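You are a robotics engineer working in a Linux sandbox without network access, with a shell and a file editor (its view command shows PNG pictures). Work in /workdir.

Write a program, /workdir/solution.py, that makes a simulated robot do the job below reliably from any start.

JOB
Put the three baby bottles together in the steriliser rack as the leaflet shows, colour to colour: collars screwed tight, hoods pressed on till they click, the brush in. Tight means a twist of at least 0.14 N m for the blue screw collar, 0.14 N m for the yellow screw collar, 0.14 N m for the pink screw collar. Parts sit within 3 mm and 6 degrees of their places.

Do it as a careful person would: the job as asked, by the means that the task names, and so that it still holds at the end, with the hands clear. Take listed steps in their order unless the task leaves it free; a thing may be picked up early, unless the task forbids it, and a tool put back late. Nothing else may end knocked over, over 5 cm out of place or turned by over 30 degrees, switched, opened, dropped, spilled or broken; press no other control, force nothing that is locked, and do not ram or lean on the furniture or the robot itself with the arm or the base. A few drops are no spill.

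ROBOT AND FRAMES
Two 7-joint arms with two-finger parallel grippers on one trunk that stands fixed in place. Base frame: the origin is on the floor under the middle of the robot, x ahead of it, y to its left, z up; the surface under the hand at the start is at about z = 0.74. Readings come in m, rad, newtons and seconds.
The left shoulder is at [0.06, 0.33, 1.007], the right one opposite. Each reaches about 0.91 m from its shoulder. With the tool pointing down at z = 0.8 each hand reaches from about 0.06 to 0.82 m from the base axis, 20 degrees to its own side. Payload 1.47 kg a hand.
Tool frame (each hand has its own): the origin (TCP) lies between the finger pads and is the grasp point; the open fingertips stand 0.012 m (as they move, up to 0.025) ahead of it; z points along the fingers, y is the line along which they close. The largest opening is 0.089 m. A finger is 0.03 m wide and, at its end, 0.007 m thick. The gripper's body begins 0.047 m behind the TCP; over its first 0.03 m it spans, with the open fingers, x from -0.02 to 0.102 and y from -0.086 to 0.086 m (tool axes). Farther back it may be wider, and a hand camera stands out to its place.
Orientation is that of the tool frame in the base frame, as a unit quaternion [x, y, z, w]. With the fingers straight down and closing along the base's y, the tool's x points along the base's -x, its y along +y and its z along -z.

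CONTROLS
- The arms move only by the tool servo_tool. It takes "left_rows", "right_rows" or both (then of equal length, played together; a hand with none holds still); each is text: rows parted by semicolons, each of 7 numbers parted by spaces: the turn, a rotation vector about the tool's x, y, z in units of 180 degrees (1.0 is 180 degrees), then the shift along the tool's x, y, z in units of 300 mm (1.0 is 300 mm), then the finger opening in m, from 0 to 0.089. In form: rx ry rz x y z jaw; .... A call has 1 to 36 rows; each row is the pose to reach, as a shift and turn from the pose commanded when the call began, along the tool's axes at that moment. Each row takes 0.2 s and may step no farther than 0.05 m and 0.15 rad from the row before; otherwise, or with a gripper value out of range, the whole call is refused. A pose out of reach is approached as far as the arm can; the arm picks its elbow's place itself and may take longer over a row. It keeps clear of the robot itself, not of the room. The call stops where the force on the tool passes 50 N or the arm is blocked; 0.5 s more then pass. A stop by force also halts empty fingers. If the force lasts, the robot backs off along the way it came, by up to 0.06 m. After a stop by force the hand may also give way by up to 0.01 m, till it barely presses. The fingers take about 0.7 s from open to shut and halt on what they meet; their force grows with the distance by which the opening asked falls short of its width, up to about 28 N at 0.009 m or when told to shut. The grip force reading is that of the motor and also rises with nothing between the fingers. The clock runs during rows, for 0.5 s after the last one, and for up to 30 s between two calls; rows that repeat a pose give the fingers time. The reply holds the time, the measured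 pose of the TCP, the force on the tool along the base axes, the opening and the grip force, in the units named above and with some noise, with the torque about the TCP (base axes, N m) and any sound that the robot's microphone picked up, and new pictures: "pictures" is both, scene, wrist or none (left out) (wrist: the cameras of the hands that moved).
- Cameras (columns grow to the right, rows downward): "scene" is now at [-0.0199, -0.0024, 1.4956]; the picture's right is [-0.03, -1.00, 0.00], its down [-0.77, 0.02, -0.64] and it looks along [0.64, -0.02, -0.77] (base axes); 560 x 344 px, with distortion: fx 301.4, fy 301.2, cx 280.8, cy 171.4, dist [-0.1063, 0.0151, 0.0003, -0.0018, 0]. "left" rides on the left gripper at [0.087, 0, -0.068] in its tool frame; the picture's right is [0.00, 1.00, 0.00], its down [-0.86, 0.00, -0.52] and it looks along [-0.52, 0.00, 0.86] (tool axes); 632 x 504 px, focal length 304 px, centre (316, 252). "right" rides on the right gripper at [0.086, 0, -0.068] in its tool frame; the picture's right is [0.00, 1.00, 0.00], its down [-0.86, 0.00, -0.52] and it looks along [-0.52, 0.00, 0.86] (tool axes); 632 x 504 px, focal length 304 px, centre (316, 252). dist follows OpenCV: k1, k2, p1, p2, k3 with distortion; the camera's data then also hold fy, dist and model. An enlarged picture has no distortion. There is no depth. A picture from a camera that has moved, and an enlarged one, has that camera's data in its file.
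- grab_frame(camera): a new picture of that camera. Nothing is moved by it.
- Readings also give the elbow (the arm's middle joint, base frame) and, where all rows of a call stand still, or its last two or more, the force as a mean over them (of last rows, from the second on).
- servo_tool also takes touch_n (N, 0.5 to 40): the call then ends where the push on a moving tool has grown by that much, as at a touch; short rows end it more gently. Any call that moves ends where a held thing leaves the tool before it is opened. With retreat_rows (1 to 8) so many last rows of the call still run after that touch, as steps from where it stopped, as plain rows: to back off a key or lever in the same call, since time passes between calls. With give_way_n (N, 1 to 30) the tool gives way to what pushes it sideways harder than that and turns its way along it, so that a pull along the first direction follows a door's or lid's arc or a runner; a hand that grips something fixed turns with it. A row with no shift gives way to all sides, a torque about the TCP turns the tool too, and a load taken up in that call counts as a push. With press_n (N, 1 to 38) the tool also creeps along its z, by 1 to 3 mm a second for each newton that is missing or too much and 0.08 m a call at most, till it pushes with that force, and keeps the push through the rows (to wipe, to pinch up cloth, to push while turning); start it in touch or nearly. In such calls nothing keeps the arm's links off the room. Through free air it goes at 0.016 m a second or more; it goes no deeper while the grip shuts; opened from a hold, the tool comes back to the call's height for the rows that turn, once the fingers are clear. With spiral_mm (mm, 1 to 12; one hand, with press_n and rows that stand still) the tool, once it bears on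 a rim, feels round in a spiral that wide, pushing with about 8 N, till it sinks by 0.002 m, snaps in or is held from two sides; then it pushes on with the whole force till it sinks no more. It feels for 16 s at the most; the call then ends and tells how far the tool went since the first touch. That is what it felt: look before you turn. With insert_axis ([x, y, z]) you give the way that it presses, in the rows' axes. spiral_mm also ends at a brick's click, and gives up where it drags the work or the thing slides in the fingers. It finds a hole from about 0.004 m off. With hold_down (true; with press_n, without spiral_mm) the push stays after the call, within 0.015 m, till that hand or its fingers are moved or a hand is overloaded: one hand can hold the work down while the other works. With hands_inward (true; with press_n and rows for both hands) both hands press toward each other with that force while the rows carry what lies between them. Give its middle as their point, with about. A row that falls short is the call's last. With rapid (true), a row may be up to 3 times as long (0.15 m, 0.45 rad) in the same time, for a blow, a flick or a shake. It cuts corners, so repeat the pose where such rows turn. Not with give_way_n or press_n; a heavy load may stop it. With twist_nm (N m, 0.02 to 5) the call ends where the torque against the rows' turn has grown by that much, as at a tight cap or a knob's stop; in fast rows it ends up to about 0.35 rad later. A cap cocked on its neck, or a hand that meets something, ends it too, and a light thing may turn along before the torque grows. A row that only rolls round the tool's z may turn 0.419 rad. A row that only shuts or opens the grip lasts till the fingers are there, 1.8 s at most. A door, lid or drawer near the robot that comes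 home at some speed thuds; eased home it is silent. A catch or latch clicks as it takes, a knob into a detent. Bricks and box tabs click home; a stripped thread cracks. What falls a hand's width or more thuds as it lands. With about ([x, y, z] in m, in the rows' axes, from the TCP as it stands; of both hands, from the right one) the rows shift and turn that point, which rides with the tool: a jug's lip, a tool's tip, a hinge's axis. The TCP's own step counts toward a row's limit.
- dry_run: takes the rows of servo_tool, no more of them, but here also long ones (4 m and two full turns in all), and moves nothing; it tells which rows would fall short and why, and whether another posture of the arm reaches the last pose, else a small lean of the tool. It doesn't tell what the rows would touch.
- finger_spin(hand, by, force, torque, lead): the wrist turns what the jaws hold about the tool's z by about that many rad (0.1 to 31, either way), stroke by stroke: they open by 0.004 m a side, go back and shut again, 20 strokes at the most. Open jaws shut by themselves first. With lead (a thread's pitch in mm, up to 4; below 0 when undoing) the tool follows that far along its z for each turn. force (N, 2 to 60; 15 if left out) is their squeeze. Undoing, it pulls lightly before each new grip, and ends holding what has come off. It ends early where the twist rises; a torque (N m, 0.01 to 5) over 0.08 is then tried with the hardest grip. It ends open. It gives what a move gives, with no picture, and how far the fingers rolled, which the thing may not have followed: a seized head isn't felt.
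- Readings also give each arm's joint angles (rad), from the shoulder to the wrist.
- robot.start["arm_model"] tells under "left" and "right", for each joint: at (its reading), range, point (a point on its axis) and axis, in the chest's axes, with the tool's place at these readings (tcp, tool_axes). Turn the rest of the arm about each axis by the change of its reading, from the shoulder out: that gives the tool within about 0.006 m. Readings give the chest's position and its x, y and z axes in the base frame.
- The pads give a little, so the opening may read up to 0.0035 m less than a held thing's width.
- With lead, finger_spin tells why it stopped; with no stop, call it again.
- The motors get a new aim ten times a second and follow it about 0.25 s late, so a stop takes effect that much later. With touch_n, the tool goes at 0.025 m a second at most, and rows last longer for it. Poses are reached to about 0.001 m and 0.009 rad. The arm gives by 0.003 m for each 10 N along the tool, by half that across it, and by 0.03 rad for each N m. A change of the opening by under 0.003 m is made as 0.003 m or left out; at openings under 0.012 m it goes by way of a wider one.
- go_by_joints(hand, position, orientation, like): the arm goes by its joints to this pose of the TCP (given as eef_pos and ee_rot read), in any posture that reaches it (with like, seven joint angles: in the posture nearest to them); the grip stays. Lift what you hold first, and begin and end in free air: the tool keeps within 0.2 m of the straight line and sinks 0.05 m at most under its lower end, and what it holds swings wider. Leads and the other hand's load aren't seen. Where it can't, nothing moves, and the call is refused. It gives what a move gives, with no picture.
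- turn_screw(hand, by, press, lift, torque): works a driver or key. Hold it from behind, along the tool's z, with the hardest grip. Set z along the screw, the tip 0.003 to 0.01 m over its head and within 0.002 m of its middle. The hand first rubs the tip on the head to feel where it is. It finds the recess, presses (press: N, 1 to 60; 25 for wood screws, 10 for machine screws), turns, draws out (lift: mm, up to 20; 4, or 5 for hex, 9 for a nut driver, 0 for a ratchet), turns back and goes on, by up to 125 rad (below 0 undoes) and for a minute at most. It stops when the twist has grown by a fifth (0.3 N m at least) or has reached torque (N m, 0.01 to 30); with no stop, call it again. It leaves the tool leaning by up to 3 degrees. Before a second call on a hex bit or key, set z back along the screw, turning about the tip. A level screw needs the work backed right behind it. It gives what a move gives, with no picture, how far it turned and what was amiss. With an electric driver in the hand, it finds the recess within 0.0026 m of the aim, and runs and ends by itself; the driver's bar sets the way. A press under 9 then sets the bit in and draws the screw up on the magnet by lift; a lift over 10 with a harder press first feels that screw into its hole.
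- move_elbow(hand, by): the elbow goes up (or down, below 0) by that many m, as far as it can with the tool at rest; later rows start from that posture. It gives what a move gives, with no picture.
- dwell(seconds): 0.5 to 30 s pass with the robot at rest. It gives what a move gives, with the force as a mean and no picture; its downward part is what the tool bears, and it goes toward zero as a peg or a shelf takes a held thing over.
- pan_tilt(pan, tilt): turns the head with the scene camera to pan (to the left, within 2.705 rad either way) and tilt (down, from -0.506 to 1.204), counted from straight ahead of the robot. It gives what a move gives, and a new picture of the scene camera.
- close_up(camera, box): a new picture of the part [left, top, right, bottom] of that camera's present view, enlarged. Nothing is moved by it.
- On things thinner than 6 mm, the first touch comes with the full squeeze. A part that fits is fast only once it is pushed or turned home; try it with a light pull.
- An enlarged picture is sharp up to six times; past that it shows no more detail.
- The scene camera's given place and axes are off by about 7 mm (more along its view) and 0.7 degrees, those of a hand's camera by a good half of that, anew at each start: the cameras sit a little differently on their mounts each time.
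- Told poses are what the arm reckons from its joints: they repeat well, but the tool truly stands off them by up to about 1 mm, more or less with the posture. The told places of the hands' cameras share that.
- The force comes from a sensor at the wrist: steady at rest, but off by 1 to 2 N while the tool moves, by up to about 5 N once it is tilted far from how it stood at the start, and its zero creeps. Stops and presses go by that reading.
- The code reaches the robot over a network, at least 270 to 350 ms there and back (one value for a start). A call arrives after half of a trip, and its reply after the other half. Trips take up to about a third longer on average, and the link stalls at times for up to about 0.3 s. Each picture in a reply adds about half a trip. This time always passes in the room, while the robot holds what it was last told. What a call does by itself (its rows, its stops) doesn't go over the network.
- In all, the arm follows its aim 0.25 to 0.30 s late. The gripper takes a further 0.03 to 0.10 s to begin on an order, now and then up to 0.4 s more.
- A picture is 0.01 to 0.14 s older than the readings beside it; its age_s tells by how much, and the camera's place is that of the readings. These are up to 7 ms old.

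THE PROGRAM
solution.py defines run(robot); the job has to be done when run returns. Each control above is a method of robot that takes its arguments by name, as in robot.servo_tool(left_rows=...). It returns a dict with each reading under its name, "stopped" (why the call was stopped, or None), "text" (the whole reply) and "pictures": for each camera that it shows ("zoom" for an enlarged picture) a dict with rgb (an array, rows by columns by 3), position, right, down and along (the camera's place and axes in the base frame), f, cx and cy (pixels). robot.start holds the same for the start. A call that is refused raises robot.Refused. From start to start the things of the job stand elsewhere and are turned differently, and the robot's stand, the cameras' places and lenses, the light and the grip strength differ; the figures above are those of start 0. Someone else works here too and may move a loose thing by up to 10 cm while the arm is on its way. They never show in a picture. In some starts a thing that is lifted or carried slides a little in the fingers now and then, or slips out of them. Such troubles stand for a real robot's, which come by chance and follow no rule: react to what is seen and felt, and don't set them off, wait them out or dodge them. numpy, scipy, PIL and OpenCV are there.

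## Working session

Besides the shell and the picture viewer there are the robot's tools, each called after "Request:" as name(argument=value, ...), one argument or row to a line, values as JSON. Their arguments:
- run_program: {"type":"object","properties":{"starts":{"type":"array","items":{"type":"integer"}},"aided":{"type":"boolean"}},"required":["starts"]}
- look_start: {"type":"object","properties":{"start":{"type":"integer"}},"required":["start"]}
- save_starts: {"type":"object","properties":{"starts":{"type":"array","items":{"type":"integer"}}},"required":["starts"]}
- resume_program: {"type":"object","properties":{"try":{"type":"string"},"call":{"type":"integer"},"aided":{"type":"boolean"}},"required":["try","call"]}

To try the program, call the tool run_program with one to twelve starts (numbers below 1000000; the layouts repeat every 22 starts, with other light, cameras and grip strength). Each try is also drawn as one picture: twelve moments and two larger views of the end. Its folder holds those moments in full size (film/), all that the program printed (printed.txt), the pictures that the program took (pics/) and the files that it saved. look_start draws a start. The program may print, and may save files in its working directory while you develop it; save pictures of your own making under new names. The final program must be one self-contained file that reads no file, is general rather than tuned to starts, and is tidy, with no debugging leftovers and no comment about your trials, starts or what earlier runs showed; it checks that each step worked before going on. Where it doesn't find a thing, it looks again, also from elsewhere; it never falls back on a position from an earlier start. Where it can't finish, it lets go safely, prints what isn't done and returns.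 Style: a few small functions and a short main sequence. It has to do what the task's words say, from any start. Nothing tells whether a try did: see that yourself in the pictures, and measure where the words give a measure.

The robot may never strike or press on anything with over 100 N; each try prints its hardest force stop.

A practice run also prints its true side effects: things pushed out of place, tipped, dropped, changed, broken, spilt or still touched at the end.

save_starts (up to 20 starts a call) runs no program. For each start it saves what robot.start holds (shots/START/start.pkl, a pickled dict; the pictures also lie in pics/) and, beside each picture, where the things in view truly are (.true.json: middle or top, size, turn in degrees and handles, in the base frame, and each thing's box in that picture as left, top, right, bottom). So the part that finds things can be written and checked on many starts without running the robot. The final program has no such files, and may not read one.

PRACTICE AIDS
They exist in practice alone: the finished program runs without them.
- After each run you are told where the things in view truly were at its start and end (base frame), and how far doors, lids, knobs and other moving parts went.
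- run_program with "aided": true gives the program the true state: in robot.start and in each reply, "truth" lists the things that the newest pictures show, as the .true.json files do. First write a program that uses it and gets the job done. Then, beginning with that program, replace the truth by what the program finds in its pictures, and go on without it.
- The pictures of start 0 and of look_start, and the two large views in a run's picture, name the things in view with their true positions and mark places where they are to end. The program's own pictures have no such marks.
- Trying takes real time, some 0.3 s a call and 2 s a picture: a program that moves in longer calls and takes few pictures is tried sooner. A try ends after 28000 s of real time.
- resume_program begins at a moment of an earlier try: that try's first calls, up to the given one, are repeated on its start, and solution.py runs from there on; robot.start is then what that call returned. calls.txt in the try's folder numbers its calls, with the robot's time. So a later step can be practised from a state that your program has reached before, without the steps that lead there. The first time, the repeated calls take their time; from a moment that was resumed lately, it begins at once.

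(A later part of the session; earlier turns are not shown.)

```bash
cd /workdir; cat src/e_plan.py; cat src/d_arms.py
```

```text
# ---------------------------------------------------------------- planning

# Where each kind can be gripped, in mm: the width there, the height on its axis, how far the fingertips pass that
# point and how far a slanted finger keeps toward the top; then a cost for the less secure places.
HOLDS = {'brush': [(22, 92, 14, 0, 0), (16, 55, 10, 0, .3)],
         'bottle': [(55, 72, 15, 0, 0), (40, 105, 7, 0, .8), (55, 25, 12, 0, .3)],
         'vent': [(40, 60.5, 8, 0, 0), (40, 60.5, 8, 10, .1), (40, 60.5, 5.5, 0, .3), (40, 60.5, 5.5, 10, .5),
                  (40, 60.5, 5.5, -10, .5), (17, 72.5, 6, 11, .8)],
         'teat': [(30, 14, 5, 11, 0), (11, 37, 5, 0, 1)],
         'collar': [(52, 13, 9, 0, 0), (52, 16, 6, 0, .3), (52, 7, 6, 0, .6)],
         'hood': [(49, 15, 10, 0, 0), (49, 19, 6, 0, .3)]}
STEADYING = [(55, 58, 12, 0, 0), (55, 68, 12, 0, 0)]
SETTLING, TURNING, PRESSING = HOLDS['vent'][-1:], HOLDS['collar'][:1], [(0, 43, 0, 0, 0)]
# The last stretch over which a part is twisted as it goes into its seat.
TWISTS = {'brush': .022, 'bottle': .033, 'collar': .018, 'hood': .013}
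GAP, TILT, SPINS, SLANTS = .005, 1.75, np.arange(24) * np.pi / 12, np.r_[0:181:15, 97]
Grasp = namedtuple('Grasp', 'pose width cost')
Way = namedtuple('Way', 'cost hand grasp tool joints')
NO_WAY = Way(np.inf, None, None, None, None)
LAST_RESORT = 20  # the cost from which a detour is preferred


def clearance(tools, boxes, obstacles):
    """For each tool pose, the distance from the boxes to the nearest of the balls, up to 3 cm."""
    least, places = np.full(len(tools), .03), tools[:, :3, 3]
    obstacles = obstacles[norm(obstacles[:, :3] - places.mean(0), axis=1) < .45 + np.ptp(places, axis=0).sum() / 2]
    local, reach = (obstacles[:, :3] - places[:, None]) @ tools[:, :3, :3], obstacles[:, 3:] + .03
    i, j = np.nonzero(((local > boxes[:, 0].min(0) - reach) & (local < boxes[:, 1].max(0) + reach)).all(2))
    out = np.maximum(boxes[:, 0] - local[i, j, None], local[i, j, None] - boxes[:, 1])
    np.minimum.at(least, i, (norm(np.maximum(out, 0), axis=2) + np.minimum(out.max(2), 0)).min(1) - obstacles[j, 3])
    return least


def sweep(width, gap):
    """The space that the gripper needs to come up to a part and close on it."""
    return gripper_boxes(width, gap) - [[0, 0, .08], [0, 0, 0]]


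def hover(tool):
    return moved(backed(tool, .08), UP * .04)


def cloud(parts):
    return balls(np.vstack([np.zeros((0, 3))] + [part.points for part in parts]), 0)


def grasps(part, holds=None, slants=SLANTS):
    """The tool poses in the part's frame that close on it at the holds, slanted from its axis by so many degrees."""
    found, own = [], cloud([part.at(np.eye(4))])
    for (*lengths, cost), slant, flip in itertools.product(holds or HOLDS[part.kind], slants, (0, np.pi)):
        width, height, depth, aside = np.divide(lengths, 1000)
        offset = frame(p=[aside * np.sin(np.radians(slant)), 0, depth - fingertip(width)])
        pose = spun(pointing(UP * height, 0, slant) @ offset, flip)
        if (slant % 180 or not flip) and clearance(pose[None], sweep(width, 0), own)[0] > -.0015:
            end_on, askance = norm((pose @ CAMERA)[:2, 3]) < .06, slant > 45 and (slant <= 90 or lean(part.pose) < 1)
            vague = part.kind == 'teat' and (end_on or askance or width < .02)  # not exact enough for its narrow fit
            found.append(Grasp(pose, width, cost + .4 * end_on + LAST_RESORT * vague))
    return found


def pinches(part):
    """Rough grasps from any side on a part that lies, good enough to move it out of a tight place."""
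    part, found = part.at(stance(0 * UP, lean(part.pose))), []
    ground = part.points[:, 2].min()
    low = part.points[part.points[:, 2] < ground + .04]
    for yaw, pitch in itertools.product(range(0, 360, 30), range(-45, 46, 15)):
        tool = pointing((low.min(0) + low.max(0)) / 2, yaw, pitch)
        across = carry(inv(tool), low)[:, 1]
        if (width := np.ptp(across)) < WIDE - 2 * GAP:
            tool = tool @ frame(p=[pitch / 3500, across.min() + width / 2, -fingertip(width)])
            tool = moved(tool, UP * (ground + .004 - carry(tool, corners(gripper_boxes(width)))[:, 2].min()))
            if clearance(tool[None], sweep(width, GAP), cloud([part]))[0] > -.0015:
                found.append(Grasp(inv(part.pose) @ tool, width, np.sin(np.radians(2 * yaw)) ** 2))
    return found


def surroundings(scene, things):
    """Balls that stand for the things, the leaflet, the edges of the board and the rack, and the robot's trunk."""
    rims = [carry(pose, wireframe([np.array([[*-half, -.001], [*half, 0]])], .012))
            for pose, half in ((scene.board, BOARD), (scene.rack @ frame(p=X * .022), PLATE))]
    return np.vstack([cloud(things), balls(np.vstack(rims), 0), balls(scene.leaflet, .008),
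                      balls(np.linspace(UP * .7, UP * 1.6, 15), .06)])


def room(scene, tools, boxes, obstacles):
    """The clearance of the boxes at each tool pose from the obstacles, the ground and the wall."""
    points = corners(boxes) @ tools[:, :3, :3].transpose(0, 2, 1) + tools[:, None, :3, 3]
    least = np.minimum(points[..., 2] - scene.ground(points), WALL - carry(inv(scene.board), points)[..., 1]).min(1)
    if (above := least > -.005).any():
        least[above] = np.minimum(least[above], clearance(tools[above], boxes, obstacles))
    return least


def elbow_room(scene, hand, joints, obstacles):
    """The clearance of the arm in each posture from the obstacles, the ground and the wall."""
    links = hand.links(joints)
    centres = links[..., :3]
    gaps = np.minimum(centres[..., 2] - scene.ground(centres, .04), WALL - carry(inv(scene.board), centres)[..., 1])
    for radius in np.unique(obstacles[:, 3]):
        tree = KDTree(obstacles[obstacles[:, 3] == radius, :3])
        gaps = np.minimum(gaps, tree.query(centres, distance_upper_bound=.3)[0] - radius)
    return (gaps - links[..., 3]).min(1)


def effort(scene, hand, tools, obstacles):
    """The postures for the tool poses and the strain of coming to them from above; infinite where the arm cannot."""
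    joints, strains = hand.solve(tools)
    above, reached = hand.approach(np.array([hover(tool) for tool in tools]), joints)
    clear = np.minimum(*(elbow_room(scene, hand, each, obstacles) for each in (joints, above))) > 0
    smooth = np.abs(above - joints).max(1) < .8
    return joints, np.where(reached & clear & smooth, np.maximum(strains, strain(above)), np.inf)


def ways(scene, hand, part, options, beside=None, twisting=False, apart=-.002):
    """For each grasp and each spin about the part's axis, the way for the hand to hold the part where it is.

    Ways that are blocked or out of reach cost infinity; a hand that carries the part already is allowed a little more.
    beside is the other arm's body, if that isn't at rest. apart is how far the fingers keep from the part's stack.
    """
    own, rest = scene.things(part)
    if beside is None:
        beside = hand.other.body(hand.other.rest, hand.other.posture(hand.other.rest), WIDE) + [0, 0, 0, .04]
    obstacles, own = np.vstack([surroundings(scene, rest), beside]), cloud(own)
    tilt, heading = lean(part.pose), np.arctan2(*part.pose[1::-1, 2])
    pose = part.pose if np.sin(tilt) < .1 else stance(part.pose[:3, 3], tilt, heading)
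    tools = np.array([spun(pose, spin) for spin in SPINS]) @ np.array([grasp.pose for grasp in options])[:, None]
    rooms = np.array([np.minimum(room(scene, row, boxes, obstacles), 3 * (clearance(row, boxes, own) - apart))
                      for row, boxes in zip(tools, (sweep(grasp.width, GAP) for grasp in options))])
    tilts = np.pi - lean(tools)
    costs, joints = np.full(rooms.shape, np.inf), np.zeros((*rooms.shape, 7))
    free = (rooms > .001 - .004 * bool(hand.held)) & (tilts < TILT + .2 * bool(hand.held))
    if free.any():
        joints[free], costs[free] = effort(scene, hand, tools[free], obstacles)
    costs += tilts ** 2 + 2 * np.clip(1 - rooms / .012, 0, 1) ** 2 + [[grasp.cost] for grasp in options]
    if twisting:
        costs = np.max([np.roll(costs, shift, 1) for shift in (-1, 0, 1)], 0)
    costs += .08 * np.abs(joints - hand.joints).max(-1)
    costs += sum(norm((tools - tool) * [1, 1, 1, 10], axis=(2, 3)) < .5 for tool in scene.tried)
    return [[Way(cost, hand, grasp, tool, posture) for cost, tool, posture in zip(*row)]
            for grasp, *row in zip(options, costs, tools, joints)]


def cheapest(options):
    """The way or plan that costs least."""
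    return min(options, key=lambda option: option[0], default=NO_WAY)


def placings(scene, hand, goal, options):
    """For each grasp, the best way to hold a part at the goal."""
    return [cheapest(row) for row in ways(scene, hand, goal, options, twisting=goal.kind in TWISTS and goal.flat)]


def plan_move(scene, rig, part, goal, options=None):
    """The best way to take the part so that the same grasp can hold it at the goal, at the cost of both."""
    options, plans = options or grasps(part), []
    for hand in rig.hands:
        takes = [take for take in map(cheapest, ways(scene, hand, part, options, apart=.001)) if take.cost < np.inf]
        puts = placings(scene.without([part]), hand, goal, [take.grasp for take in takes]) if takes else []
        plans += [take._replace(cost=take.cost + put.cost) for take, put in zip(takes, puts)]
    return cheapest(plans)


def resting_places(scene, part):
    """The part on free places away from the rack: upright if it can stand, or lying with its top toward the robot."""
    places = carry(scene.board, list(itertools.product((-.24, -.08, .02), (-.32, -.24, .24, .32), [0])))
    places = [place for place in sorted(places, key=lambda place: norm(place - part.middle))
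              if all(norm((place - thing.middle)[:2]) > .1 for thing in scene.things(part)[1])]
    lying = min((rest[0] for rest in RESTS[part.kind]), key=lambda tilt: abs(tilt - 90))
    attitudes = [(0, 0)] * (part.kind != 'vent') + [(lying, heading) for heading in (180, 120, 240, 60, 300)]
    for attitude, place in itertools.product(attitudes, places[:3]):
        goal = part.at(stance(place, *np.radians(attitude)) @ frame(p=-UP * part.shape.height / 2))
        yield goal.at(moved(goal.pose, -UP * scene.gap(goal)))


def plan_shift(scene, rig, part, seat=None):
    """A way to take the part and a place to lay it down; given a seat, one from which it can be taken there."""
    for options in filter(None, (grasps(part), pinches(part))):
        options = [row[0].grasp for hand in rig.hands for row in ways(scene, hand, part, options)
                   if cheapest(row).cost < np.inf]
        for goal in resting_places(scene, part) if options else []:
            way = plan_move(scene, rig, part, goal, options)
            if way.cost < np.inf and (not seat or plan_move(scene.without([part]), rig, goal, seat).cost < LAST_RESORT):
                return way, goal
    return NO_WAY, None


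def plan_screwing(scene, rig, slot):
    """The way to steady the bottle, the way to grip its collar with the other hand, and the angle of a stroke."""
    bottle, collar, plans = scene.seat('bottle', slot), scene.seat('collar', slot), []
    for holder in rig.hands:
        rows = ways(scene, holder, bottle, grasps(bottle, STEADYING, (56, 64, 72, 80)))
        for hold in (way for row in rows for way in sorted(row, key=lambda way: way.cost)[:2] if way.cost < np.inf):
            beside = holder.body(hold.tool, hold.joints, hold.grasp.width) + [0, 0, THREAD, 0]  # the collar will sink
            turns = ways(scene, holder.other, collar, grasps(collar, TURNING, [0]), beside)[0]
            for start, count in itertools.product(range(len(SPINS)), (3, 4, 5, 6, 7)):
                cost = hold.cost + max(turns[start - i].cost for i in range(count + 1)) + 16 / count
                plans.append((cost, hold, turns[start], SPINS[count]))
    return cheapest([*plans, (np.inf, None, None, 0)])


def lifted(hand, pose, level):
    """The pose raised to the level, and drawn toward the shoulder by as much as that would stretch the arm."""
    wrist, rise = backed(pose, WRIST)[:3, 3] - hand.shoulder, max(level - pose[2, 3], 0)
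    radius = np.sqrt(max(norm(wrist) - rise / 4, .64) ** 2 - (wrist[2] + rise) ** 2)
    return moved(pose, [*wrist[:2] * min(radius / norm(wrist[:2]) - 1, 0), rise])


def swing_room(scene, hand, start, end, obstacles):
    """The room to spare in a swing of the joints, which must also pass over every loose part wherever it may be."""
    joints = np.linspace(start, end, 19)
    path, boxes = hand.forward(joints)[0], hand.boxes()
    points, chord = path[:, :3, 3], np.linspace(*path[[0, -1], :3, 3], 19)
    return min((path[:, 2, :3] @ corners(boxes).T + points[:, 2:]).min() - scene.canopy(),
               room(scene, path, boxes, obstacles).min(), elbow_room(scene, hand, joints, obstacles).min() + .01,
               points[:, 2].min() - chord[:, 2].min() + .06, .2 - norm(points - chord, axis=1).max())


def plan_swings(scene, hand, goal, posture):
    """Poses and postures from over the hand to over the goal: the fewest and lowest that leave room to spare."""
    other, plans = hand.other, []
    obstacles = np.vstack([surroundings(scene, scene.things()[1]), other.body(other.pose, other.joints, other.width)])
    lowest = min(hand.aim[2, 3], goal[2, 3])
    for count, level in itertools.product((2, 3, 4), np.arange(lowest, max(lowest + .01, 1.15), .025)):
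        ends = np.array([lifted(hand, pose, level) for pose in (hand.aim, goal)])
        seeds = np.linspace(*hand.approach(ends, np.array([hand.joints, posture]))[0], count)
        poses = hand.forward(seeds)[0]
        poses[:, :3, 3], poses[[0, -1]] = np.linspace(*ends[:, :3, 3], count), ends
        postures, reached = hand.approach(poses, seeds)
        if reached[1:].all():
            spare = min(swing_room(scene, hand, *leg, obstacles) for leg in zip(postures, postures[1:]))
            plans.append((spare, poses, postures))
            if spare > .02:
                break
    if not plans:
        raise Trouble(f'the {hand.name} arm finds no way')
    return best(plans)[0][1:]
# ---------------------------------------------------------------- the arms

class Trouble(Exception):
    """A step did not go as planned."""


WRIST = .25  # how far the wrist lies behind the TCP


def strain(joints):
    """How awkward postures are: twisted, stretched, folded, or with the wrist straight or bent backward."""
    elbow, wrist = joints[..., 3], joints[..., 5]
    excess = 2 * np.maximum([1 - elbow, elbow - 2.5, .4 - np.abs(wrist)], 0).sum(0)
    possible = (np.abs(joints[..., 4::2]) < 2.4).all(-1) & (elbow > .62)
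    return np.where(possible, joints ** 2 @ [0, 0, .3, 0, .08, 0, .08] + excess + .8 * (wrist < 0), np.inf)


class Arm:
    """The kinematics of one arm, for many postures at once."""

    def __init__(self, start, name):
        model, chest = start['arm_model'][name], frame(np.transpose(start['chest axes']), start['chest position'])
        self.zero, self.limits = np.array(model['at']), np.transpose(model['range'])
        self.pivots, axes = carry(chest, model['point']), model['axis'] @ chest[:3, :3].T
        self.axes = axes / norm(axes, axis=1, keepdims=True)
        self.tool = chest @ frame(Rotation.from_matrix(np.transpose(model['tool_axes'])).as_matrix(), model['tcp'])
        self.shoulder, self.side = self.pivots[0], np.sign(self.pivots[0, 1])

    def forward(self, joints):
        """The tool's poses, and a point on each joint's axis with its direction."""
        T, pivots, axes = np.tile(np.eye(4), (len(joints), 1, 1)), [], []
        for pivot, axis, angle in zip(self.pivots, self.axes, (joints - self.zero).T):
            pivots.append(T[:, :3, :3] @ pivot + T[:, :3, 3])
            axes.append(T[:, :3, :3] @ axis)
            T[:, :3, :3] = T[:, :3, :3] @ turn(axis * angle[:, None])
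            T[:, :3, 3] = pivots[-1] - T[:, :3, :3] @ pivot
        return T @ self.tool, np.stack(pivots, 1), np.stack(axes, 1)

    def approach(self, goals, joints):
        """Postures with the elbow up, sought from the given ones, and whether each reaches its goal."""
        free = np.ones((len(goals), 7), bool)
        for left in range(18, 0, -1):
            tools, pivots, axes = self.forward(joints)
            error = np.c_[4 * (goals - tools)[:, :3, 3], rotvec(goals[:, :3, :3] @ tools[:, :3, :3].transpose(0, 2, 1))]
            slopes = np.dstack([4 * np.cross(axes, tools[:, None, :3, 3] - pivots), axes]) * free[..., None]
            pull = -joints * np.eye(7)[2] * .3 * (left > 8)
            weights = np.linalg.solve(slopes.transpose(0, 2, 1) @ slopes + .003 * np.eye(6),
                                      (error - (slopes * pull[..., None]).sum(1))[..., None])
            step = pull + (slopes @ weights)[..., 0]
            joints = joints + step / np.maximum(1, 2 * np.abs(step).max(1, keepdims=True))
            joints[:, 6] = (joints[:, 6] + np.pi) % (2 * np.pi) - np.pi
            within = np.clip(joints[:, :6], self.limits[0, :6] + .13, self.limits[1, :6] - .13)
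            free[:, :6] &= (within == joints[:, :6]) | (left > 8)
            joints[:, :6] = within
        return joints, norm(error, axis=1) < .008

    def solve(self, goals):
        """The easiest posture for each goal and its strain, which is infinite where the goal is out of reach."""
        way = goals[:, :3, 3] - WRIST * goals[:, :3, 2] - self.shoulder
        turned = np.outer(np.arctan2(way[:, 1], way[:, 0]) * self.axes[0, 2], np.eye(7)[0])
        joints, reached = zip(*(self.approach(goals, turned + [0, .3, 0, 2, 0, wrist, 0]) for wrist in (1.2, -1.2)))
        strains = np.where(reached, strain(np.array(joints)), np.inf)
        return np.array(joints)[strains.argmin(0), np.arange(len(goals))], strains.min(0)

    def links(self, joints):
        """Balls (x, y, z, radius) that cover the arm from the shoulder to the wrist."""
        tools, pivots, axes = self.forward(joints)
        shoulder, elbow, wrist, flange = (pivots[:, i, None] for i in (1, 3, 5, 6))
        forearm = axes[:, 4, None] * (axes[:, 4, None] * (elbow - wrist)).sum(-1, keepdims=True)
        centres = np.hstack([shoulder + (elbow - shoulder) * [[.33], [.67], [1]],
                             wrist + forearm * [[.8], [.6], [.4], [.2]], wrist + axes[:, 5, None] * [[-.035], [.035]],
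                             flange - tools[:, None, :3, 2] * [[.04], [.085]]])
        return np.dstack([centres, 0 * centres[..., 0] + [.08, .08, .11, .1, .08, .075, .06, .055, .055, .05, .055]])

    def body(self, tool, joints, width):
        """Balls that cover the arm and its gripper."""
        return np.vstack([self.links(joints[None])[0], balls(carry(tool, wireframe(gripper_boxes(width), .01)), .002)])


def steps(start, goals, stride, swing):
    """Poses from start through the goals, no farther apart than stride and swing."""
    path = []
    for a, b in zip([start, *goals], goals):
        spin, shift = rotvec(inv(a) @ b), (b - a)[:3, 3]
        count = int(max(norm(shift) / stride, norm(spin) / swing)) + 1
        path += [moved(a @ frame(turn(spin * share)), shift * share) for share in np.arange(1, count + 1) / count]
    return path


def close(a, b, distance, angle):
    return norm((a - b)[:3, 3]) < distance and norm(rotvec(inv(a) @ b)) < angle


class Hand(Arm):
    """An arm with its gripper and camera.

    aim and jaw are the commanded pose and opening, and engaged tells whether the fingers are down among the things.
    held is the carried part in the tool frame, span its width where it is gripped, and origin the part as it lay.
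    """

    def __init__(self, rig, name):
        super().__init__(rig.state, name)
        self.rig, self.name, self.jaw, self.span, self.held, self.origin = rig, name, WIDE, 0, None, None
        self.aim, self.rest, self.engaged = self.pose, pointing([.3, .38 * self.side, 1.06]), False
        picture = rig.state['pictures'][name]
        self.mount, self.gains = find_mount(picture, self.width), white_balance(picture['rgb'])

    def read(self, key):
        return np.array(self.rig.state[f'{self.name}_{key}'])

    pose = property(lambda self: frame(Rotation.from_quat(self.read('ee_rot')).as_matrix(), self.read('eef_pos')))
    joints = property(lambda self: self.read('joint angles'))
    width = property(lambda self: float(self.read('grip_width')))
    other = property(lambda self: self.rig.hands[self is self.rig.hands[0]])

    def boxes(self):
        """The gripper and what it carries, as boxes in the tool frame."""
        load = [[self.held.points.min(0), self.held.points.max(0)]] if self.held else []
        return np.array([*gripper_boxes(max(self.width, self.jaw)), *load])

    def posture(self, goal):
        return self.solve(goal[None])[0][0]

    def route(self, start, end, goal):
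        """The poses that the tool passes on its way to the goal as the joints turn evenly from start to end."""
        path = self.forward(np.linspace(start, end, 21))[0]
        legs = inv(path[:-1]) @ path[1:]
        count = int(20 * max(norm(rotvec(legs), axis=1).max() / .135, norm(legs[:, :3, 3], axis=1).max() / .042)) + 2
        return [*self.forward(np.linspace(start, end, count))[0][1:-1], goal]

    def beeline(self, goal):
        """Poses on the straight line to the goal, turning the way that the joints allow."""
        path = np.array(self.route(self.joints, self.posture(goal), goal))
        path[:, :3, 3] = np.linspace(self.aim[:3, 3], goal[:3, 3], len(path) + 1)[1:]
        return path

    def rows(self, path):
        """The poses as rows for servo_tool."""
        rows = [[*rotvec(step) / np.pi, *step[:3, 3] / .3, self.jaw] for step in inv(self.aim) @ path]
        return ';'.join(' '.join(f'{number:.6f}' for number in row) for row in rows)

    def move(self, *goals, **options):
        return self.rig.play({self: goals}, **options)

    def grip(self, jaw):
        self.jaw, aim = jaw, self.aim
        self.move(aim)
        self.aim = aim

    def swing(self, goal, posture):
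        """Goes by the joints to the goal in this posture; tells whether the arm found a way."""
        try:
            self.rig.call('go_by_joints', hand=self.name, position=goal[:3, 3].tolist(), like=posture.tolist(),
                          orientation=Rotation.from_matrix(goal[:3, :3]).as_quat().tolist())
        except self.rig.robot.Refused:
            return False
        if stopped := self.arrive(goal):
            raise Trouble(stopped)
        return True

    def arrive(self, goal):
        """Takes note of how a move to the goal has ended, and returns why it was stopped, if it was.

        A hand that is shut on something fixed gives way to it, but is still commanded to the goal.
        """
        stopped, braced = self.rig.state['stopped'], self.engaged and not self.jaw and not self.held
        self.aim = goal if not stopped and (braced or close(self.pose, goal, .0012, .015)) else self.pose
        if stopped and 'left the tool' in stopped:
            self.held = None
            raise Trouble(stopped)
        return stopped

    def view(self):
        """The picture that came with the last move."""
        return View(self.rig.state['pictures'][self.name], self.read('eef_pos'), self.width, self.mount, self.gains)


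class Rig:
    """The robot with its two hands, its latest readings and the number of snaps that it has heard."""

    def __init__(self, robot):
        self.robot, self.state, self.snaps = robot, robot.start, 0
        self.hands = Hand(self, 'left'), Hand(self, 'right')

    def call(self, control, **arguments):
        self.state = getattr(self.robot, control)(**arguments)
        self.snaps += 'snap' in self.state['text'].partition('heard')[2]

    def play(self, goals, look=False, wait=0, stride=.048, swing=.148, **limits):
        """Takes each hand through its goals. Tells whether a limit stopped it; any other stop is a trouble."""
        paths = {hand: steps(hand.aim, poses, stride, swing) for hand, poses in goals.items()}
        count = max(map(len, paths.values())) + wait + look
        paths = {hand: np.array(path + path[-1:] * (count - len(path))) for hand, path in paths.items()}
        while count:
            turned = np.max([norm(rotvec(inv(hand.aim) @ path), axis=1) for hand, path in paths.items()], 0)
            n = min(36, count, *np.flatnonzero(turned > 3))
            rows = {f'{hand.name}_rows': hand.rows(path[:n]) for hand, path in paths.items()}
            self.call('servo_tool', pictures='wrist' if look and n == count else 'none', **rows, **limits)
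            stopped = [hand.arrive(path[n - 1]) for hand, path in paths.items()][0]
            if stopped and not limits:
                raise Trouble(stopped)
            if stopped or any(not close(hand.aim, path[n - 1], .03, .3) for hand, path in paths.items()):
                return bool(stopped)
            paths, count = {hand: path[n:] for hand, path in paths.items()}, count - n
        return False
```

```bash
cd /workdir; cat src/a_base.py; cat src/c_find.py
```

```text
"""Puts three baby bottles together in the steriliser rack, in the order of the leaflet.

The hand cameras find every part by fitting its outline. Each part is taken with a grasp that clears its
neighbours and lets it be set down upright, is measured again in the fingers, and is twisted gently into place.
Lengths are in metres and angles in radians unless noted; a pose is a 4 x 4 matrix in the base frame.
"""
import contextlib
import copy
import itertools
from collections import namedtuple

import cv2
import numpy as np
from scipy.optimize import least_squares
from scipy.spatial import KDTree
from scipy.spatial.transform import Rotation

# ---------------------------------------------------------------- geometry

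X, Y, UP = np.eye(3)
inv, norm = np.linalg.inv, np.linalg.norm


def frame(R=np.eye(3), p=(0, 0, 0)):
    T = np.eye(4)
    T[:3, :3], T[:3, 3] = R, p
    return T


def turn(rotvec):
    return Rotation.from_rotvec(rotvec).as_matrix()


def rotvec(T):
    return Rotation.from_matrix(T[..., :3, :3]).as_rotvec()


def carry(T, points):
    return np.asarray(points) @ T[:3, :3].T + T[:3, 3]


def moved(T, shift):
    return frame(T[:3, :3], T[:3, 3] + shift)


def spun(T, angle):
    """The pose turned about its own z."""
    return T @ frame(turn(UP * angle))


def stance(p, tilt=0., heading=0.):
    """A pose at p whose z leans from the vertical by tilt, toward heading."""
    return frame(turn(UP * heading) @ turn(Y * tilt), p)


def pointing(p, yaw=0., pitch=0.):
    """A tool pose at p that points down with the camera ahead, pitched forward and then yawed by so many degrees."""
    return stance(p, np.radians(-pitch), np.radians(yaw)) @ frame(np.diag([1, -1, -1]))


def backed(T, distance):
    return moved(T, -T[:3, 2] * distance)


def lean(T):
    return np.arccos(np.clip(T[..., 2, 2], -1, 1))


def balls(points, radius):
    return np.c_[points, np.full(len(points), radius)]


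def corners(boxes):
    return np.array([corner for box in boxes for corner in itertools.product(*box.T)])


def wireframe(boxes, step=.006):
    """Points along the edges of boxes, each given as its low and its high corner."""
    lines = [np.linspace(a, b, int(norm(b - a) / step) + 2)
             for box in boxes for a, b in itertools.combinations(corners([box]), 2) if (a != b).sum() == 1]
    return np.vstack(lines)


# ---------------------------------------------------------------- the things

class Shape:
    """A solid of revolution about z, from its outline as (height, radius) in mm.

    A third entry marks the stretch that starts there as clear or white, and so not to be seen by its colour.
    A translucent solid has tints: the places in the outline from which on its colour is deeper.
    """

    def __init__(self, *outline, tints=()):
        self.layers = [self] + [Shape((outline[i][0], 0), *outline[i:]) for i in tints]
        profile, looks = [], []
        for a, b in zip(outline, outline[1:]):
            n = int(np.hypot(b[0] - a[0], b[1] - a[1]) / 7) + 1
            profile += list(np.linspace(a[:2], b[:2], n, endpoint=False))
            looks += [(a[2:] == (), a[2:] == ('white',))] * n
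        profile = np.array(profile + [outline[-1][:2]]) / 1000
        angles = np.arange(40) * np.pi / 20
        self.coloured, self.white = np.transpose(looks)
        self.height, self.radius = profile.max(0)
        self.mesh = self.revolve(profile, angles)
        self.faces = self.revolve((profile[1:] + profile[:-1]) / 2, angles + np.pi / 40)
        self.normals = self.revolve(np.diff(profile, axis=0)[:, ::-1] * [-1, 1], angles + np.pi / 40)
        self.points = self.mesh[:, ::2].reshape(-1, 3)
        self.prisms = np.array([[[*[-max(r, s)] * 4, low], [*[max(r, s)] * 4, high]]
                                for (low, r), (high, s) in zip(profile, profile[1:]) if high > low])

    @staticmethod
    def revolve(profile, angles):
        z, r = profile[:, :1], profile[:, 1:]
        return np.stack([r * np.cos(angles), r * np.sin(angles), z + 0 * angles], -1)


SHAPES = {
    'brush': Shape((0, 0), (0, 14), (16, 14), (25, 8, 'white'), (76, 8, 'white'), (76, 11, 'white'),
                   (112, 11, 'white'), (112, 0)),
    'bottle': Shape((0, 0, 'clear'), (0, 26, 'clear'), (5, 27.6), (30.7, 27.6, 'clear'), (66.7, 27.6),
                    (86.2, 27.6, 'clear'), (96, 20, 'clear'), (112, 20, 'clear'), (112, 17)),
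    'vent': Shape((0, 0), (0, 2.5), (3, 4), (46, 4), (55, 17), (58.5, 17), (58.5, 20.3), (62.3, 20.3), (62.3, 8.8),
                  (73.5, 8.8), (75, 7.3), (75, 0)),
    'teat': Shape((0, 0), (0, 19), (1.5, 20), (4, 19), (4, 14.8), (14.4, 14.8), (19.4, 14.2), (24.9, 10.7), (29.5, 5.7),
                  (39.5, 5.7), (42, 3), (42, 0)),
    'collar': Shape((0, 21.6), (0, 26.3), (22, 26.7), (23, 25.7), (23, 21.5), (29, 21.5), (29, 16.3), (21, 16.3),
                    (21, 21.6), (0, 21.6)),
    'hood': Shape((0, 0), (0, 24.7), (25, 25.1), (39.7, 18.4), (43, 9), (43, 0), tints=(2, 3)),
    'ring': Shape((0, 28.3), (0, 32), (28, 32), (28, 28.3), (0, 28.3)),
    'socket': Shape((0, 18), (18, 18), (18, 15)),
    'peg': Shape((0, 9), (45, 9), (45, 0)),
}
SHAPES['ring'].prisms[:, 1, -1] += .01  # a seated bottle's lower band looks like its ring, so it counts as hidden
# The ways each kind comes to rest: its tilt in degrees, and where its colour shows most (off the axis, height).
RESTS = {'brush': [(0, 0, .01), (88, 0, .01)],
         'bottle': [(0, .012, .018), (180, .012, .076), (90, 0, .025), (90, 0, .045), (90, 0, .07)],
         'vent': [(0, 0, .058), (74, 0, .055), (140, 0, .058)],
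         'teat': [(0, 0, .013), (25, 0, .013), (111, 0, .013)],
         'collar': [(0, 0, .014), (180, 0, .014), (25, 0, .014), (90, 0, .014), (155, 0, .014)],
         'hood': [(0, 0, .019), (180, 0, .019), (25, 0, .019), (90, 0, .019)]}
# Lowest and highest hue in degrees, and least saturation.
HUES = {'pink': (-38, 2, .25), 'orange': (25, 39.5, .36), 'yellow': (39.5, 60, .38), 'green': (115, 168, .1),
        'teal': (166, 194, .27), 'blue': (198, 230, .32)}
TABLE, BOARD_TOP, RACK_TOP = .74, .752, .76
BOARD, PLATE = np.array([.16, .4]), np.array([.0625, .135])  # half sizes
PEGS, WALL = [[-.105, y, 0] for y in (.201, .273, .345)], .6  # from the board's middle
SOCKET = np.array([.06, -.0475, 0])  # from the rack's middle ring, like the slots
SLOTS = {'pink': -.095, 'yellow': 0., 'blue': .095}
PLACES = [*SLOTS, 'socket']
OWN_COLOURS = {'brush': 'teal', 'vent': 'teal', 'teat': 'orange'}
# The leaflet's steps, and the height of each part's foot over the rack's plate once a step is done.
STEPS = ['bottle', 'vent', 'teat', 'collar', 'screwing', 'hood', 'pressing']
JOBS = [('brush', 'socket'), *itertools.product(STEPS, ['yellow', 'pink', 'blue'])]
SEATS = {'brush': 0, 'bottle': 0, 'vent': .0535, 'teat': .116, 'collar': .1055, 'hood': .1235}
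SOFT = ('teat', 'hood')
FASTENINGS = {'collar': 'screwing', 'hood': 'pressing'}
THREAD, PITCH = .006, .003


class Part(namedtuple('Part', 'kind colour pose')):
    """A thing with the pose of its foot."""

    @property
    def shape(self):
        return SHAPES[self.kind]

    @property
    def middle(self):
        return carry(self.pose, UP * self.shape.height / 2)

    @property
    def points(self):
        return carry(self.pose, self.shape.points)

    @property
    def top(self):
        return self.points[:, 2].max()

    @property
    def name(self):
        return self.kind if self.kind in OWN_COLOURS else f'{self.colour} {self.kind}'

    @property
    def flat(self):
        return np.sin(lean(self.pose)) < .01

    def at(self, pose):
        return self._replace(pose=pose)

    def end_on(self, eye, cone=.34):
        """Whether the part is one whose colours do not show from the eye, because that lies near its axis."""
        x, y, z = carry(inv(self.pose), eye)
        return not self.shape.coloured.all() and np.hypot(x, y) < cone * (z - self.shape.height / 2)


# ---------------------------------------------------------------- the gripper

CAMERA = frame(np.array([[0, 1, 0], [-.8555, 0, -.5178], [-.5178, 0, .8555]]).T, [.0865, 0, -.068])
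LENS = frame(turn([-.0025, -.0008, .0012]), [.00012, .00005, -.00085])
FINGER_EDGES = np.array([[10, 0, 10.53, -10, 0, 10.53], [-14.22, -.12, 5, -14.22, -.12, -18],
                         [16, 6.72, 7, 16, 6.72, 0], [9, 12.89, -3, 9, 12.89, -18],
                         [14, 6, 11.41, 14, 2.5, 11.41]]) / 1000
WIDE = .089


def fingertip(width):
    """How far the fingertips stand ahead of the TCP at this opening."""
    return np.sqrt(.055 ** 2 - (width / 2 - .009) ** 2) - .03


def gripper_boxes(width, slack=0., inset=.008):
    """The gripper as boxes in the tool frame, the camera last.

    slack adds what the fingers sweep as they close, and inset is the room left for the links that lean inward.
    """
    tip, inner, outer = fingertip(width), width / 2, width / 2 + slack
    knuckle = .049 + .037 * (2 * outer / WIDE) ** .8
    finger = np.array([[-.016, inner, tip - .042, .016, outer + .007, tip],
                       [-.009, inner, tip - .042, .009, outer + .013, tip - .008],
                       [-.017, max(0, inner - inset), -.05, .017, outer + .019, tip - .038],
                       [-.009, inner, -.085, .009, knuckle, tip - .05]])
    body = [[-.024, -.052, -.08, .024, .052, -.047], [-.037, -.052, -.19, .037, .052, -.08],
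            [-.056, -.018, -.12, 0, .018, -.08], [.03, -.008, -.125, .075, .008, -.088],
            [.069, -.015, -.103, .109, .015, -.061]]
    return np.vstack([finger, finger[:, [0, 4, 2, 3, 1, 5]] * [1, -1, 1, 1, -1, 1], body]).reshape(-1, 2, 3)


# ---------------------------------------------------------------- finding

def rings(rack):
    return [Part('ring', colour, rack @ frame(p=Y * offset)) for colour, offset in SLOTS.items()]


def kinds_of(colour):
    return [kind for kind in RESTS if OWN_COLOURS.get(kind, colour if colour in SLOTS else None) == colour]


def best(pairs, count=None):
    return sorted(pairs, key=lambda pair: -pair[0])[:count]


def same(a, b):
    return a.kind == b.kind and norm(a.middle - b.middle) < .012


def sits(part, seat):
    """Whether the part is in its seat, as nearly as a picture tells."""
    x, y, z = part.middle - seat.middle
    return np.hypot(x, y) < .0045 and z < .009 and lean(part.pose) < .14


def overlap(a, b):
    """Whether two guesses explain the same patch of colour."""
    a, b = (carry(part.pose, part.shape.faces[part.shape.coloured, ::4].reshape(-1, 3)) for part in (a, b))
    return (norm(a[:, None] - b, axis=2).min(1) < .008).mean() > .2


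def nearest(views, point, count=4):
    """The views that see the point from closest by."""
    return sorted((v for v in views if v.shows(point[None])[0]), key=lambda v: norm(v.eye - point))[:count]


def find_board(views):
    """The pose of the green board's top, its y along the long side, or None."""
    grid = level_grid(BOARD_TOP)
    green = cv2.morphologyEx((votes(views, 'green', grid) > .5).astype(np.uint8), cv2.MORPH_OPEN, np.ones((3, 3)))
    if green.sum() < 5000:
        return None
    patch = max(cv2.findContours(green, cv2.RETR_EXTERNAL, cv2.CHAIN_APPROX_NONE)[0], key=cv2.contourArea)[:, 0]
    middle, size, angle = cv2.minAreaRect(grid[patch[:, 1], patch[:, 0], :2] * 1000)
    if np.abs(np.sort(size) / 1000 - BOARD * 2).max() < .03:
        return stance([*np.divide(middle, 1000), BOARD_TOP], 0, np.radians((angle + 45) % 90 - 45))


def find_leaflet(views, board):
    """Points on the leaflet, which leans behind the board; the three bottles drawn on it mark its middle."""
    slope = board @ stance([.176, 0, TABLE - BOARD_TOP], np.radians(30))
    y, z = np.meshgrid(np.arange(-.15, .2, .002), np.arange(.025, .11, .002))
    drawn = np.prod([votes(views, colour, carry(slope, np.stack([0 * y, y + offset / 3, z], -1))).mean(0) + .02
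                     for colour, offset in SLOTS.items()], 0)
    middle = y[0, drawn >= drawn.max() * .9]
    y, z = np.meshgrid(np.arange(middle.min() - .215, middle.max() + .225, .012), np.arange(0, .32, .012))
    return carry(slope, np.stack([0 * y, y, z], -1)).reshape(-1, 3)


def find_rack(views, found, last):
    """The pose of the foot of the rack's middle ring, its y toward the blue one, or None."""
    poses = [stance((a + b) / 2 + UP * RACK_TOP, 0, np.arctan2(*(b - a)[1::-1]) - np.pi / 2)
             for a, b in itertools.product(found['pink'], found['blue']) if abs(norm(b - a) - 2 * SLOTS['blue']) < .04]
    poses = [fit(rings(pose), views, STANDING, COARSE + FINE) @ pose for pose in poses + [last] if pose is not None]
    for score, pose in best([(agreement(rings(pose), views), pose) for pose in poses], 1):
        if score > .25:
            return stance([*pose[:2, 3], RACK_TOP], 0, rotvec(pose)[2])


class Scene:
    """What is known of the table: the fixed things, the rack, the jobs done and the loose parts.

    tried holds the tool poses that were used since a job last went well.
    """

    def __init__(self):
        self.board = self.rack = self.leaflet = None
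        self.done, self.loose, self.tried = set(), [], []

    def without(self, parts):
        scene = copy.copy(self)
        scene.loose = [other for other in self.loose if not any(other is part for part in parts)]
        return scene

    def seat(self, kind, slot):
        """The part in its place in the rack."""
        place = [0, SLOTS[slot], SEATS[kind]] if slot in SLOTS else SOCKET
        sunk = THREAD if kind == 'collar' and ('screwing', slot) in self.done else 0
        return Part(kind, OWN_COLOURS.get(kind, slot), self.rack @ frame(p=place - UP * sunk))

    def stack(self, slot):
        """The ring or the socket, and the parts in it from the bottom up."""
        socket = Part('socket', None, self.rack @ frame(p=SOCKET))
        base = next((ring for ring in rings(self.rack) if ring.colour == slot), socket)
        return [base] + [self.seat(kind, slot) for kind in SEATS if (kind, slot) in self.done]

    def landmarks(self):
        """The rings, the bottles in them and the topmost parts on those."""
        return [part for stack in map(self.stack, SLOTS) for part in stack[:2] + stack[2:][-1:]]

    def move_rack(self, motion):
        pose = motion @ self.rack
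        self.rack = stance([*pose[:2, 3], RACK_TOP], 0, rotvec(pose)[2])

    def things(self, part=None):
        """Everything that stands on the table, apart from the part: what it is stacked with, and the rest."""
        pegs = [Part('peg', None, self.board @ frame(p=place)) for place in PEGS]
        own, rest = [thing for slot in PLACES for thing in self.stack(slot)], self.loose + pegs
        if part is None:
            return [], own + rest
        near = [norm((thing.middle - part.middle)[:2]) < .02 for thing in own]
        rest += [thing for thing, is_near in zip(own, near) if not is_near]
        own = [thing for thing, is_near in zip(own, near) if is_near]
        return [[thing for thing in group if not same(thing, part)] for group in (own, rest)]

    def canopy(self):
        """The height of the tallest loose part."""
        return max([RACK_TOP] + [part.top for part in self.loose])

    def ground(self, points, margin=0.):
        """The height of the table, the board or the rack's plate under each point."""
        on_board = (np.abs(carry(inv(self.board), points)[..., :2]) < BOARD + margin).all(-1)
        on_rack = (np.abs(carry(inv(self.rack), points)[..., :2] - [.022, 0]) < PLATE + margin).all(-1)
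        return np.where(on_rack, RACK_TOP, np.where(on_board, BOARD_TOP, TABLE))

    def gap(self, part, margin=0.):
        points = part.points
        return (points[:, 2] - self.ground(points, margin)).min()

    def settled(self, part, eye):
        """The part slid along the line of sight till it rests on the ground, if it nearly does."""
        gap, ray = self.gap(part), part.middle - eye
        return part.at(moved(part.pose, -ray * gap / ray[2])) if abs(gap) < .005 else part

    def slot_under(self, point):
        """The ring or the socket over which the point lies, or None."""
        return next((slot for slot in PLACES if norm((self.stack(slot)[0].middle - point)[:2]) < .025), None)

    def score(self, part, views):
        """How well the part agrees with the views, and with resting on the ground unless it lies on a stack."""
        astray = 0 if self.slot_under(part.middle) else max(self.gap(part, .004), -self.gap(part, -.004)) - .002
        return agreement([part], views) - np.clip(30 * astray, 0, .2) + .12 * part.flat

    def explain(self, kind, colour, spot, views, flat):
        """The score and the pose of the best guess at a part over the spot: one that stands flat, or one that lies."""
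        tried = []
        for tilt, aside, height in (rest for rest in RESTS[kind] if flat == (rest[0] % 180 == 0)):
            for heading in np.arange(0, 360, 30 if not flat else 60 if aside else 360):
                part = Part(kind, colour, stance(spot, *np.radians([tilt, heading])) @ frame(p=[aside, 0, -height]))
                part = part.at(moved(part.pose, -UP * self.gap(part, -.004)))
                part = fitted(part, views[:3], STANDING if flat else RESTING, COARSE)
                tried.append((self.score(part, views), part))
        tried = [fitted(part, views, STANDING if flat else FREE, COARSE[-1:] + FINE) for _, part in best(tried, 3)]
        return best([(self.score(part, views), part) for part in tried], 1)

    def candidates(self, colour, spot, views):
        views, found = nearest(views, spot + UP * (BOARD_TOP + .02)), []
        for flat in (True, False):
            if not any(score > .82 for score, _ in found):
                found += [pair for kind in kinds_of(colour) for pair in self.explain(kind, colour, spot, views, flat)]
        return found

    def may_hold_part(self, spot):
        """Whether the spot lies on the table, off the leaflet and outside the rack's rings."""
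        return (abs(carry(inv(self.board), spot)[1]) < .585 and norm((self.leaflet - spot)[:, :2], axis=1).min() > .012
                and all(norm((ring.pose[:3, 3] - spot)[:2]) > .03 for ring in rings(self.rack)))

    def wanted(self, part):
        """How many parts like this one have yet to be seated."""
        return sum(job[0] == part.kind and self.seat(*job).colour == part.colour for job in set(JOBS) - self.done)

    def find_parts(self, views, found):
        """Finds the loose parts anew; those that still lie as they did need no search."""
        pairs = []
        for part in self.loose:
            near = nearest(views, part.middle)
            part = fitted(part, near, STANDING if part.flat else FREE)
            pairs.append((self.score(part, near), part))
        kept = [part for score, part in pairs if score > .65]
        for colour, places in found.items():
            known = [part.points for part in kept if part.colour == colour]
            for spot in filter(self.may_hold_part, places):
                if all(norm((points - spot)[:, :2], axis=1).min() > .015 for points in known):
                    pairs += self.candidates(colour, spot, views)
        self.loose = []
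        for score, part in best(pairs):
            alike = [other for other in self.loose if other.colour == part.colour]
            room = sum(other.kind == part.kind for other in alike) < self.wanted(part)
            if score > SURE and room and not any(overlap(part, other) for other in alike):
                self.loose.append(part)

    def on_stack(self, kind, slot, views):
        """The part as the views show it in or about its seat, and how well they agree."""
        seat = self.seat(kind, slot)
        views = [view.among(self.things()[1], seat.middle) for view in nearest(views, seat.middle)]
        if kind == 'brush':  # the socket hides the knob's outline, but not its colour
            return seat, votes(views, seat.colour, carry(seat.pose, seat.shape.faces[seat.shape.coloured])).max()
        (score, motion), askew = (track([seat], views, doubt) for doubt in (SEATED, FREE))
        if askew[0] > score + (.02 if kind == 'vent' else .15):  # a vent's flat disc looks much the same askew
            score, motion = askew
        part = seat.at(motion @ seat.pose)
        return part, agreement([part], views, 1)

    def check_stack(self, slot, views):
        """Takes back the steps whose parts do not top the stack as they should; one that sits askew is loose again."""
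        for seat in self.stack(slot)[:0:-1]:
            part, score = self.on_stack(seat.kind, slot, views)
            if score > GONE and sits(part, seat):
                break
            if score > GONE and (FASTENINGS.get(seat.kind), slot) in self.done:
                self.done.remove((FASTENINGS[seat.kind], slot))
                break
            self.done -= {job for job in JOBS[JOBS.index((seat.kind, slot)):] if job[1] == slot}
            if score > SURE:
                self.loose.append(part)
                break

    def find_on_stacks(self, views):
        """Looks on the stacks for the parts that are missing from the table."""
        for kind, slot in (job for job in map(self.next_for, PLACES) if job and job[0] in SEATS):
            seat = self.seat(kind, slot)
            if sum(part.name == seat.name for part in self.loose) < self.wanted(seat):
                part, score = self.on_stack(kind, slot, views)
                if score > SURE and sits(part, seat):
                    self.done.add((kind, slot))
                elif score > SURE and not any(same(part, other) for other in self.loose):
                    self.loose.append(part)

    def next_for(self, slot):
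        return next((job for job in JOBS if job[1] == slot and job not in self.done), None)

    def update(self, views):
        """Takes in a survey of the table; tells whether the board and the rack were found."""
        if self.board is None:
            self.board = find_board(views)
        found = {colour: spots(views, colour) for colour in HUES if colour != 'green'}
        rack = find_rack(views, found, self.rack)
        if self.board is None or rack is None:
            return False
        self.rack, self.leaflet = rack, find_leaflet(views, self.board)
        for slot in PLACES:
            if all(self.slot_under(part.middle) != slot for part in self.loose):
                self.check_stack(slot, views)
        self.find_parts(views, found)
        self.find_on_stacks(views)
        return True
```

```bash
cd /workdir; cat dev/sub.py; cat src/build; ./t3 059_start111 187 230 200 | head -70
```

```text
def sub(p,*pairs):
    p='/workdir/src/'+p; s=open(p).read()
    for a,b in zip(pairs[::2],pairs[1::2]):
        assert s.count(a)==1,(p,a,s.count(a)); s=s.replace(a,b)
    open(p,'w').write(s)
def swap(p,first,last,new):
    """replace from the text first up to (not including) the text last"""
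    p='/workdir/src/'+p; s=open(p).read(); assert s.count(first)==1,(first,s.count(first)); a=s.index(first); b=s.index(last,a+1) if last else len(s)
    open(p,'w').write(s[:a]+new+s[b:])
#!/bin/bash
# build            -> clean solution.py ;  build dev [python lines] -> with the dev harness
cd /workdir; python3 - "$@" <<'P'
import glob,sys
s='\n\n\n'.join(open(f).read().strip('\n') for f in sorted(glob.glob('src/[a-z]_*.py')))+'\n'
if len(sys.argv)>1: s+='\n'+'\n'.join(sys.argv[2:])+'\n'+open('src/spy.py').read()
compile(s,'solution.py','exec'); open('solution.py','w').write(s); print(s.count('\n'),'lines')
P
#188 {l2} p=[0.5684,0.2429,1.0007] F=[0.2,-1.2,-2.8] w=0.0569 
#189 go_by {left} p=[0.5108,0.072,1.0006] F=[0.0,-0.1,-1.4] w=0.0569 
#190 go_by {left} p=[0.453,-0.0995,1.001] F=[0.4,-0.9,-0.8] w=0.0569 
#191 {pic,l4} p=[0.4544,-0.1009,0.9012] F=[0.3,-0.9,-0.9] w=0.0569 
 fit1 teat n=1 was=0.38 score=0.70 d=[-1.4 -1. -0.3] rot=4.4 err=[-1.9 -0.5 1.9] tilt 109.3/111
#192 {pic,l3,T6} p=[0.4654,-0.0873,0.8314] F=[0.5,-1.3,-0.8] w=0.0569 
 fit2 teat n=2 was=0.70 score=0.74 d=[ 0.6 0.9 -1.1] rot=1.4 err=[-1.3 0.3 0.8] tilt 110.0/111
#193 {l2,T6} p=[0.4832,-0.0715,0.7909] F=[0.6,-0.9,-0.9] w=0.0569 
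#194 {l1} p=[0.4841,-0.0737,0.7947] F=[2.8,-3.1,2.9] w=0.0192 
 TROUBLE the fingers missed the teat
#195 {l1} p=[0.4839,-0.0736,0.7949] F=[0.7,-1.1,-0.8] w=0.0569 
#196 {pic,l7} p=[0.4539,-0.1003,0.9007] F=[0.6,-1.0,-1.0] w=0.0569 
#197 go_by {left} p=[0.2996,0.464,1.0598] F=[0.1,-0.8,-1.0] w=0.0569 
 fit3 vent n=4 was=0.55 score=0.87 d=[0.8 0.1 2. ] rot=0.1 err=[-0.1 0.9 2. ] tilt 0.1/0
 fit4 vent n=4 was=0.55 score=0.87 d=[ 0.6 -0.1 2.1] rot=0.8 err=[-0.3 0.6 2.1] tilt 0.8/0
 fit5 teat n=4 was=0.69 score=0.82 d=[0.8 0.3 1.6] rot=0.0 err=[-1.2 0. 1.6] tilt 0.0/0
 fit6 teat n=4 was=0.69 score=0.82 d=[0.6 0.3 1.5] rot=0.7 err=[-1.3 0. 1.5] tilt 0.7/0
 fit7 teat n=4 was=0.57 score=0.74 d=[1.2 0.8 1. ] rot=0.2 err=[-1.7 0.5 1. ] tilt 0.2/0
 fit8 teat n=4 was=0.57 score=0.75 d=[1.3 0.9 1. ] rot=0.9 err=[-1.7 0.6 1. ] tilt 0.9/0
 survey #203 rack [0.5421 0.0527 0.76 ] 7 loose; 9 done
 == teat pink #203
#204 go_by {right} p=[0.2996,-0.3564,1.0601] F=[-0.8,0.7,-0.6] w=0.0888 
#205 go_by {left} p=[0.45,-0.0997,0.8955] F=[0.4,-1.0,-0.9] w=0.0888 
#206 {pic,l2} p=[0.4499,-0.0996,0.8952] F=[0.5,-1.1,-1.0] w=0.0569 
 fit9 teat n=1 was=0.36 score=0.82 d=[-1.4 -1.2 0.2] rot=1.9 err=[-1.1 -0.5 2.7] tilt 111.0/111
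#207 {pic,l3,T6} p=[0.4627,-0.0894,0.8254] F=[0.2,-1.0,-0.9] w=0.0569 
 fit10 teat n=2 was=0.84 score=0.86 d=[ 0.2 0.2 -1. ] rot=0.2 err=[-0.9 -0.3 1.8] tilt 110.7/111
#208 {l2,T6} p=[0.4791,-0.074,0.7835] F=[0.4,-1.0,-0.9] w=0.0569 
#209 {l1} p=[0.479,-0.0742,0.7842] F=[0.5,-0.7,-0.8] w=0.0307 
#210 {pic,l4} p=[0.4793,-0.0747,0.8343] F=[0.6,-0.7,-1.2] w=0.0307 
 fit11 held teat n=1 was=0.25 score=0.36 d=[-0.9 -1.1 -8.5] rot=0.1 err=[-3.1 -1.3 -7.7] tilt 109.9/112
 way left cost=0.2 w=0.047 slant=106 tilt=5 p=[ 0.3807 -0.1963 0.7788]
#211 {l2} p=[0.478,-0.0737,0.9042] F=[0.5,-0.6,-1.2] w=0.0307 
#212 go_by {left} p=[0.3811,-0.196,0.9041] F=[0.1,-0.3,-0.9] w=0.0307 
#213 {l2} p=[0.3811,-0.1959,0.8289] F=[-0.1,-0.4,-1.2] w=0.0307 
#214 {l2,T6} p=[0.381,-0.1963,0.7752] F=[0.2,-0.4,-0.8] w=0.0307 
#215 {l1} p=[0.3809,-0.1963,0.7752] F=[0.1,-0.4,-0.6] w=0.0569 
#216 {pic,l7} p=[0.3745,-0.1932,0.8944] F=[0.0,-0.4,-0.9] w=0.0569 
 TROUBLE the teat had to be moved first
#217 {l3} p=[0.3743,-0.1928,0.9938] F=[0.2,-0.9,-1.6] w=0.0569 
#218 go_by {left} p=[0.2995,0.4638,1.0602] F=[-0.6,-0.3,-1.0] w=0.0569 
 fit15 vent n=4 was=0.67 score=0.89 d=[ 1.3 -0.8 2.4] rot=0.1 err=[-0. 0.2 2.4] tilt 0.1/0
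 fit16 vent n=4 was=0.67 score=0.88 d=[ 0.8 -1. 2.4] rot=1.3 err=[-0.5 0. 2.4] tilt 1.3/0
 fit17 teat n=4 was=0.65 score=0.73 d=[0.8 0.5 0.5] rot=0.1 err=[-1.4 0.5 0.5] tilt 0.1/0
 fit18 teat n=4 was=0.65 score=0.73 d=[0.9 0.5 0.6] rot=0.8 err=[-1.3 0.5 0.6] tilt 0.8/0
 fit19 teat n=4 was=0.61 score=0.79 d=[1. 0.6 1.5] rot=0.1 err=[-2. 0.6 1.5] tilt 0.1/0
 fit20 teat n=4 was=0.61 score=0.79 d=[1. 0.8 1.8] rot=0.7 err=[-2. 0.8 1.8] tilt 0.7/0
 survey #224 rack [0.5418 0.053 0.76 ] 7 loose; 9 done
 == teat pink #224
 way left cost=4.3 w=0.030 slant=97 tilt=15 p=[ 0.3706 -0.2035 0.7729]
#225 go_by {right} p=[0.2995,-0.3559,1.0602] F=[-0.2,0.6,-0.4] w=0.0888 
#226 go_by {left} p=[0.3521,-0.1951,0.8908] F=[0.0,-0.7,-1.2] w=0.0888 
#227 {pic,l2} p=[0.352,-0.195,0.8906] F=[0.2,-0.7,-1.2] w=0.0396 
 fit21 teat n=1 was=0.29 score=0.83 d=[-1.8 0.5 1.2] rot=0.9 err=[-0.9 0.1 3.3] tilt 112.3/111
#228 {pic,l3,T6} p=[0.3579,-0.1982,0.8176] F=[0.2,-0.8,-1.1] w=0.0396 
 fit22 teat n=2 was=0.84 score=0.87 d=[ 0.1 -0.1 -0.7] rot=0.2 err=[-0.9 -0.1 2.6] tilt 112.3/111
#229 {l2,T6} p=[0.3683,-0.203,0.771] F=[0.1,-0.6,-1.0] w=0.0396 
#230 {l1} p=[0.3684,-0.2029,0.771] F=[0.2,-0.6,-1.2] w=0.0208 
```

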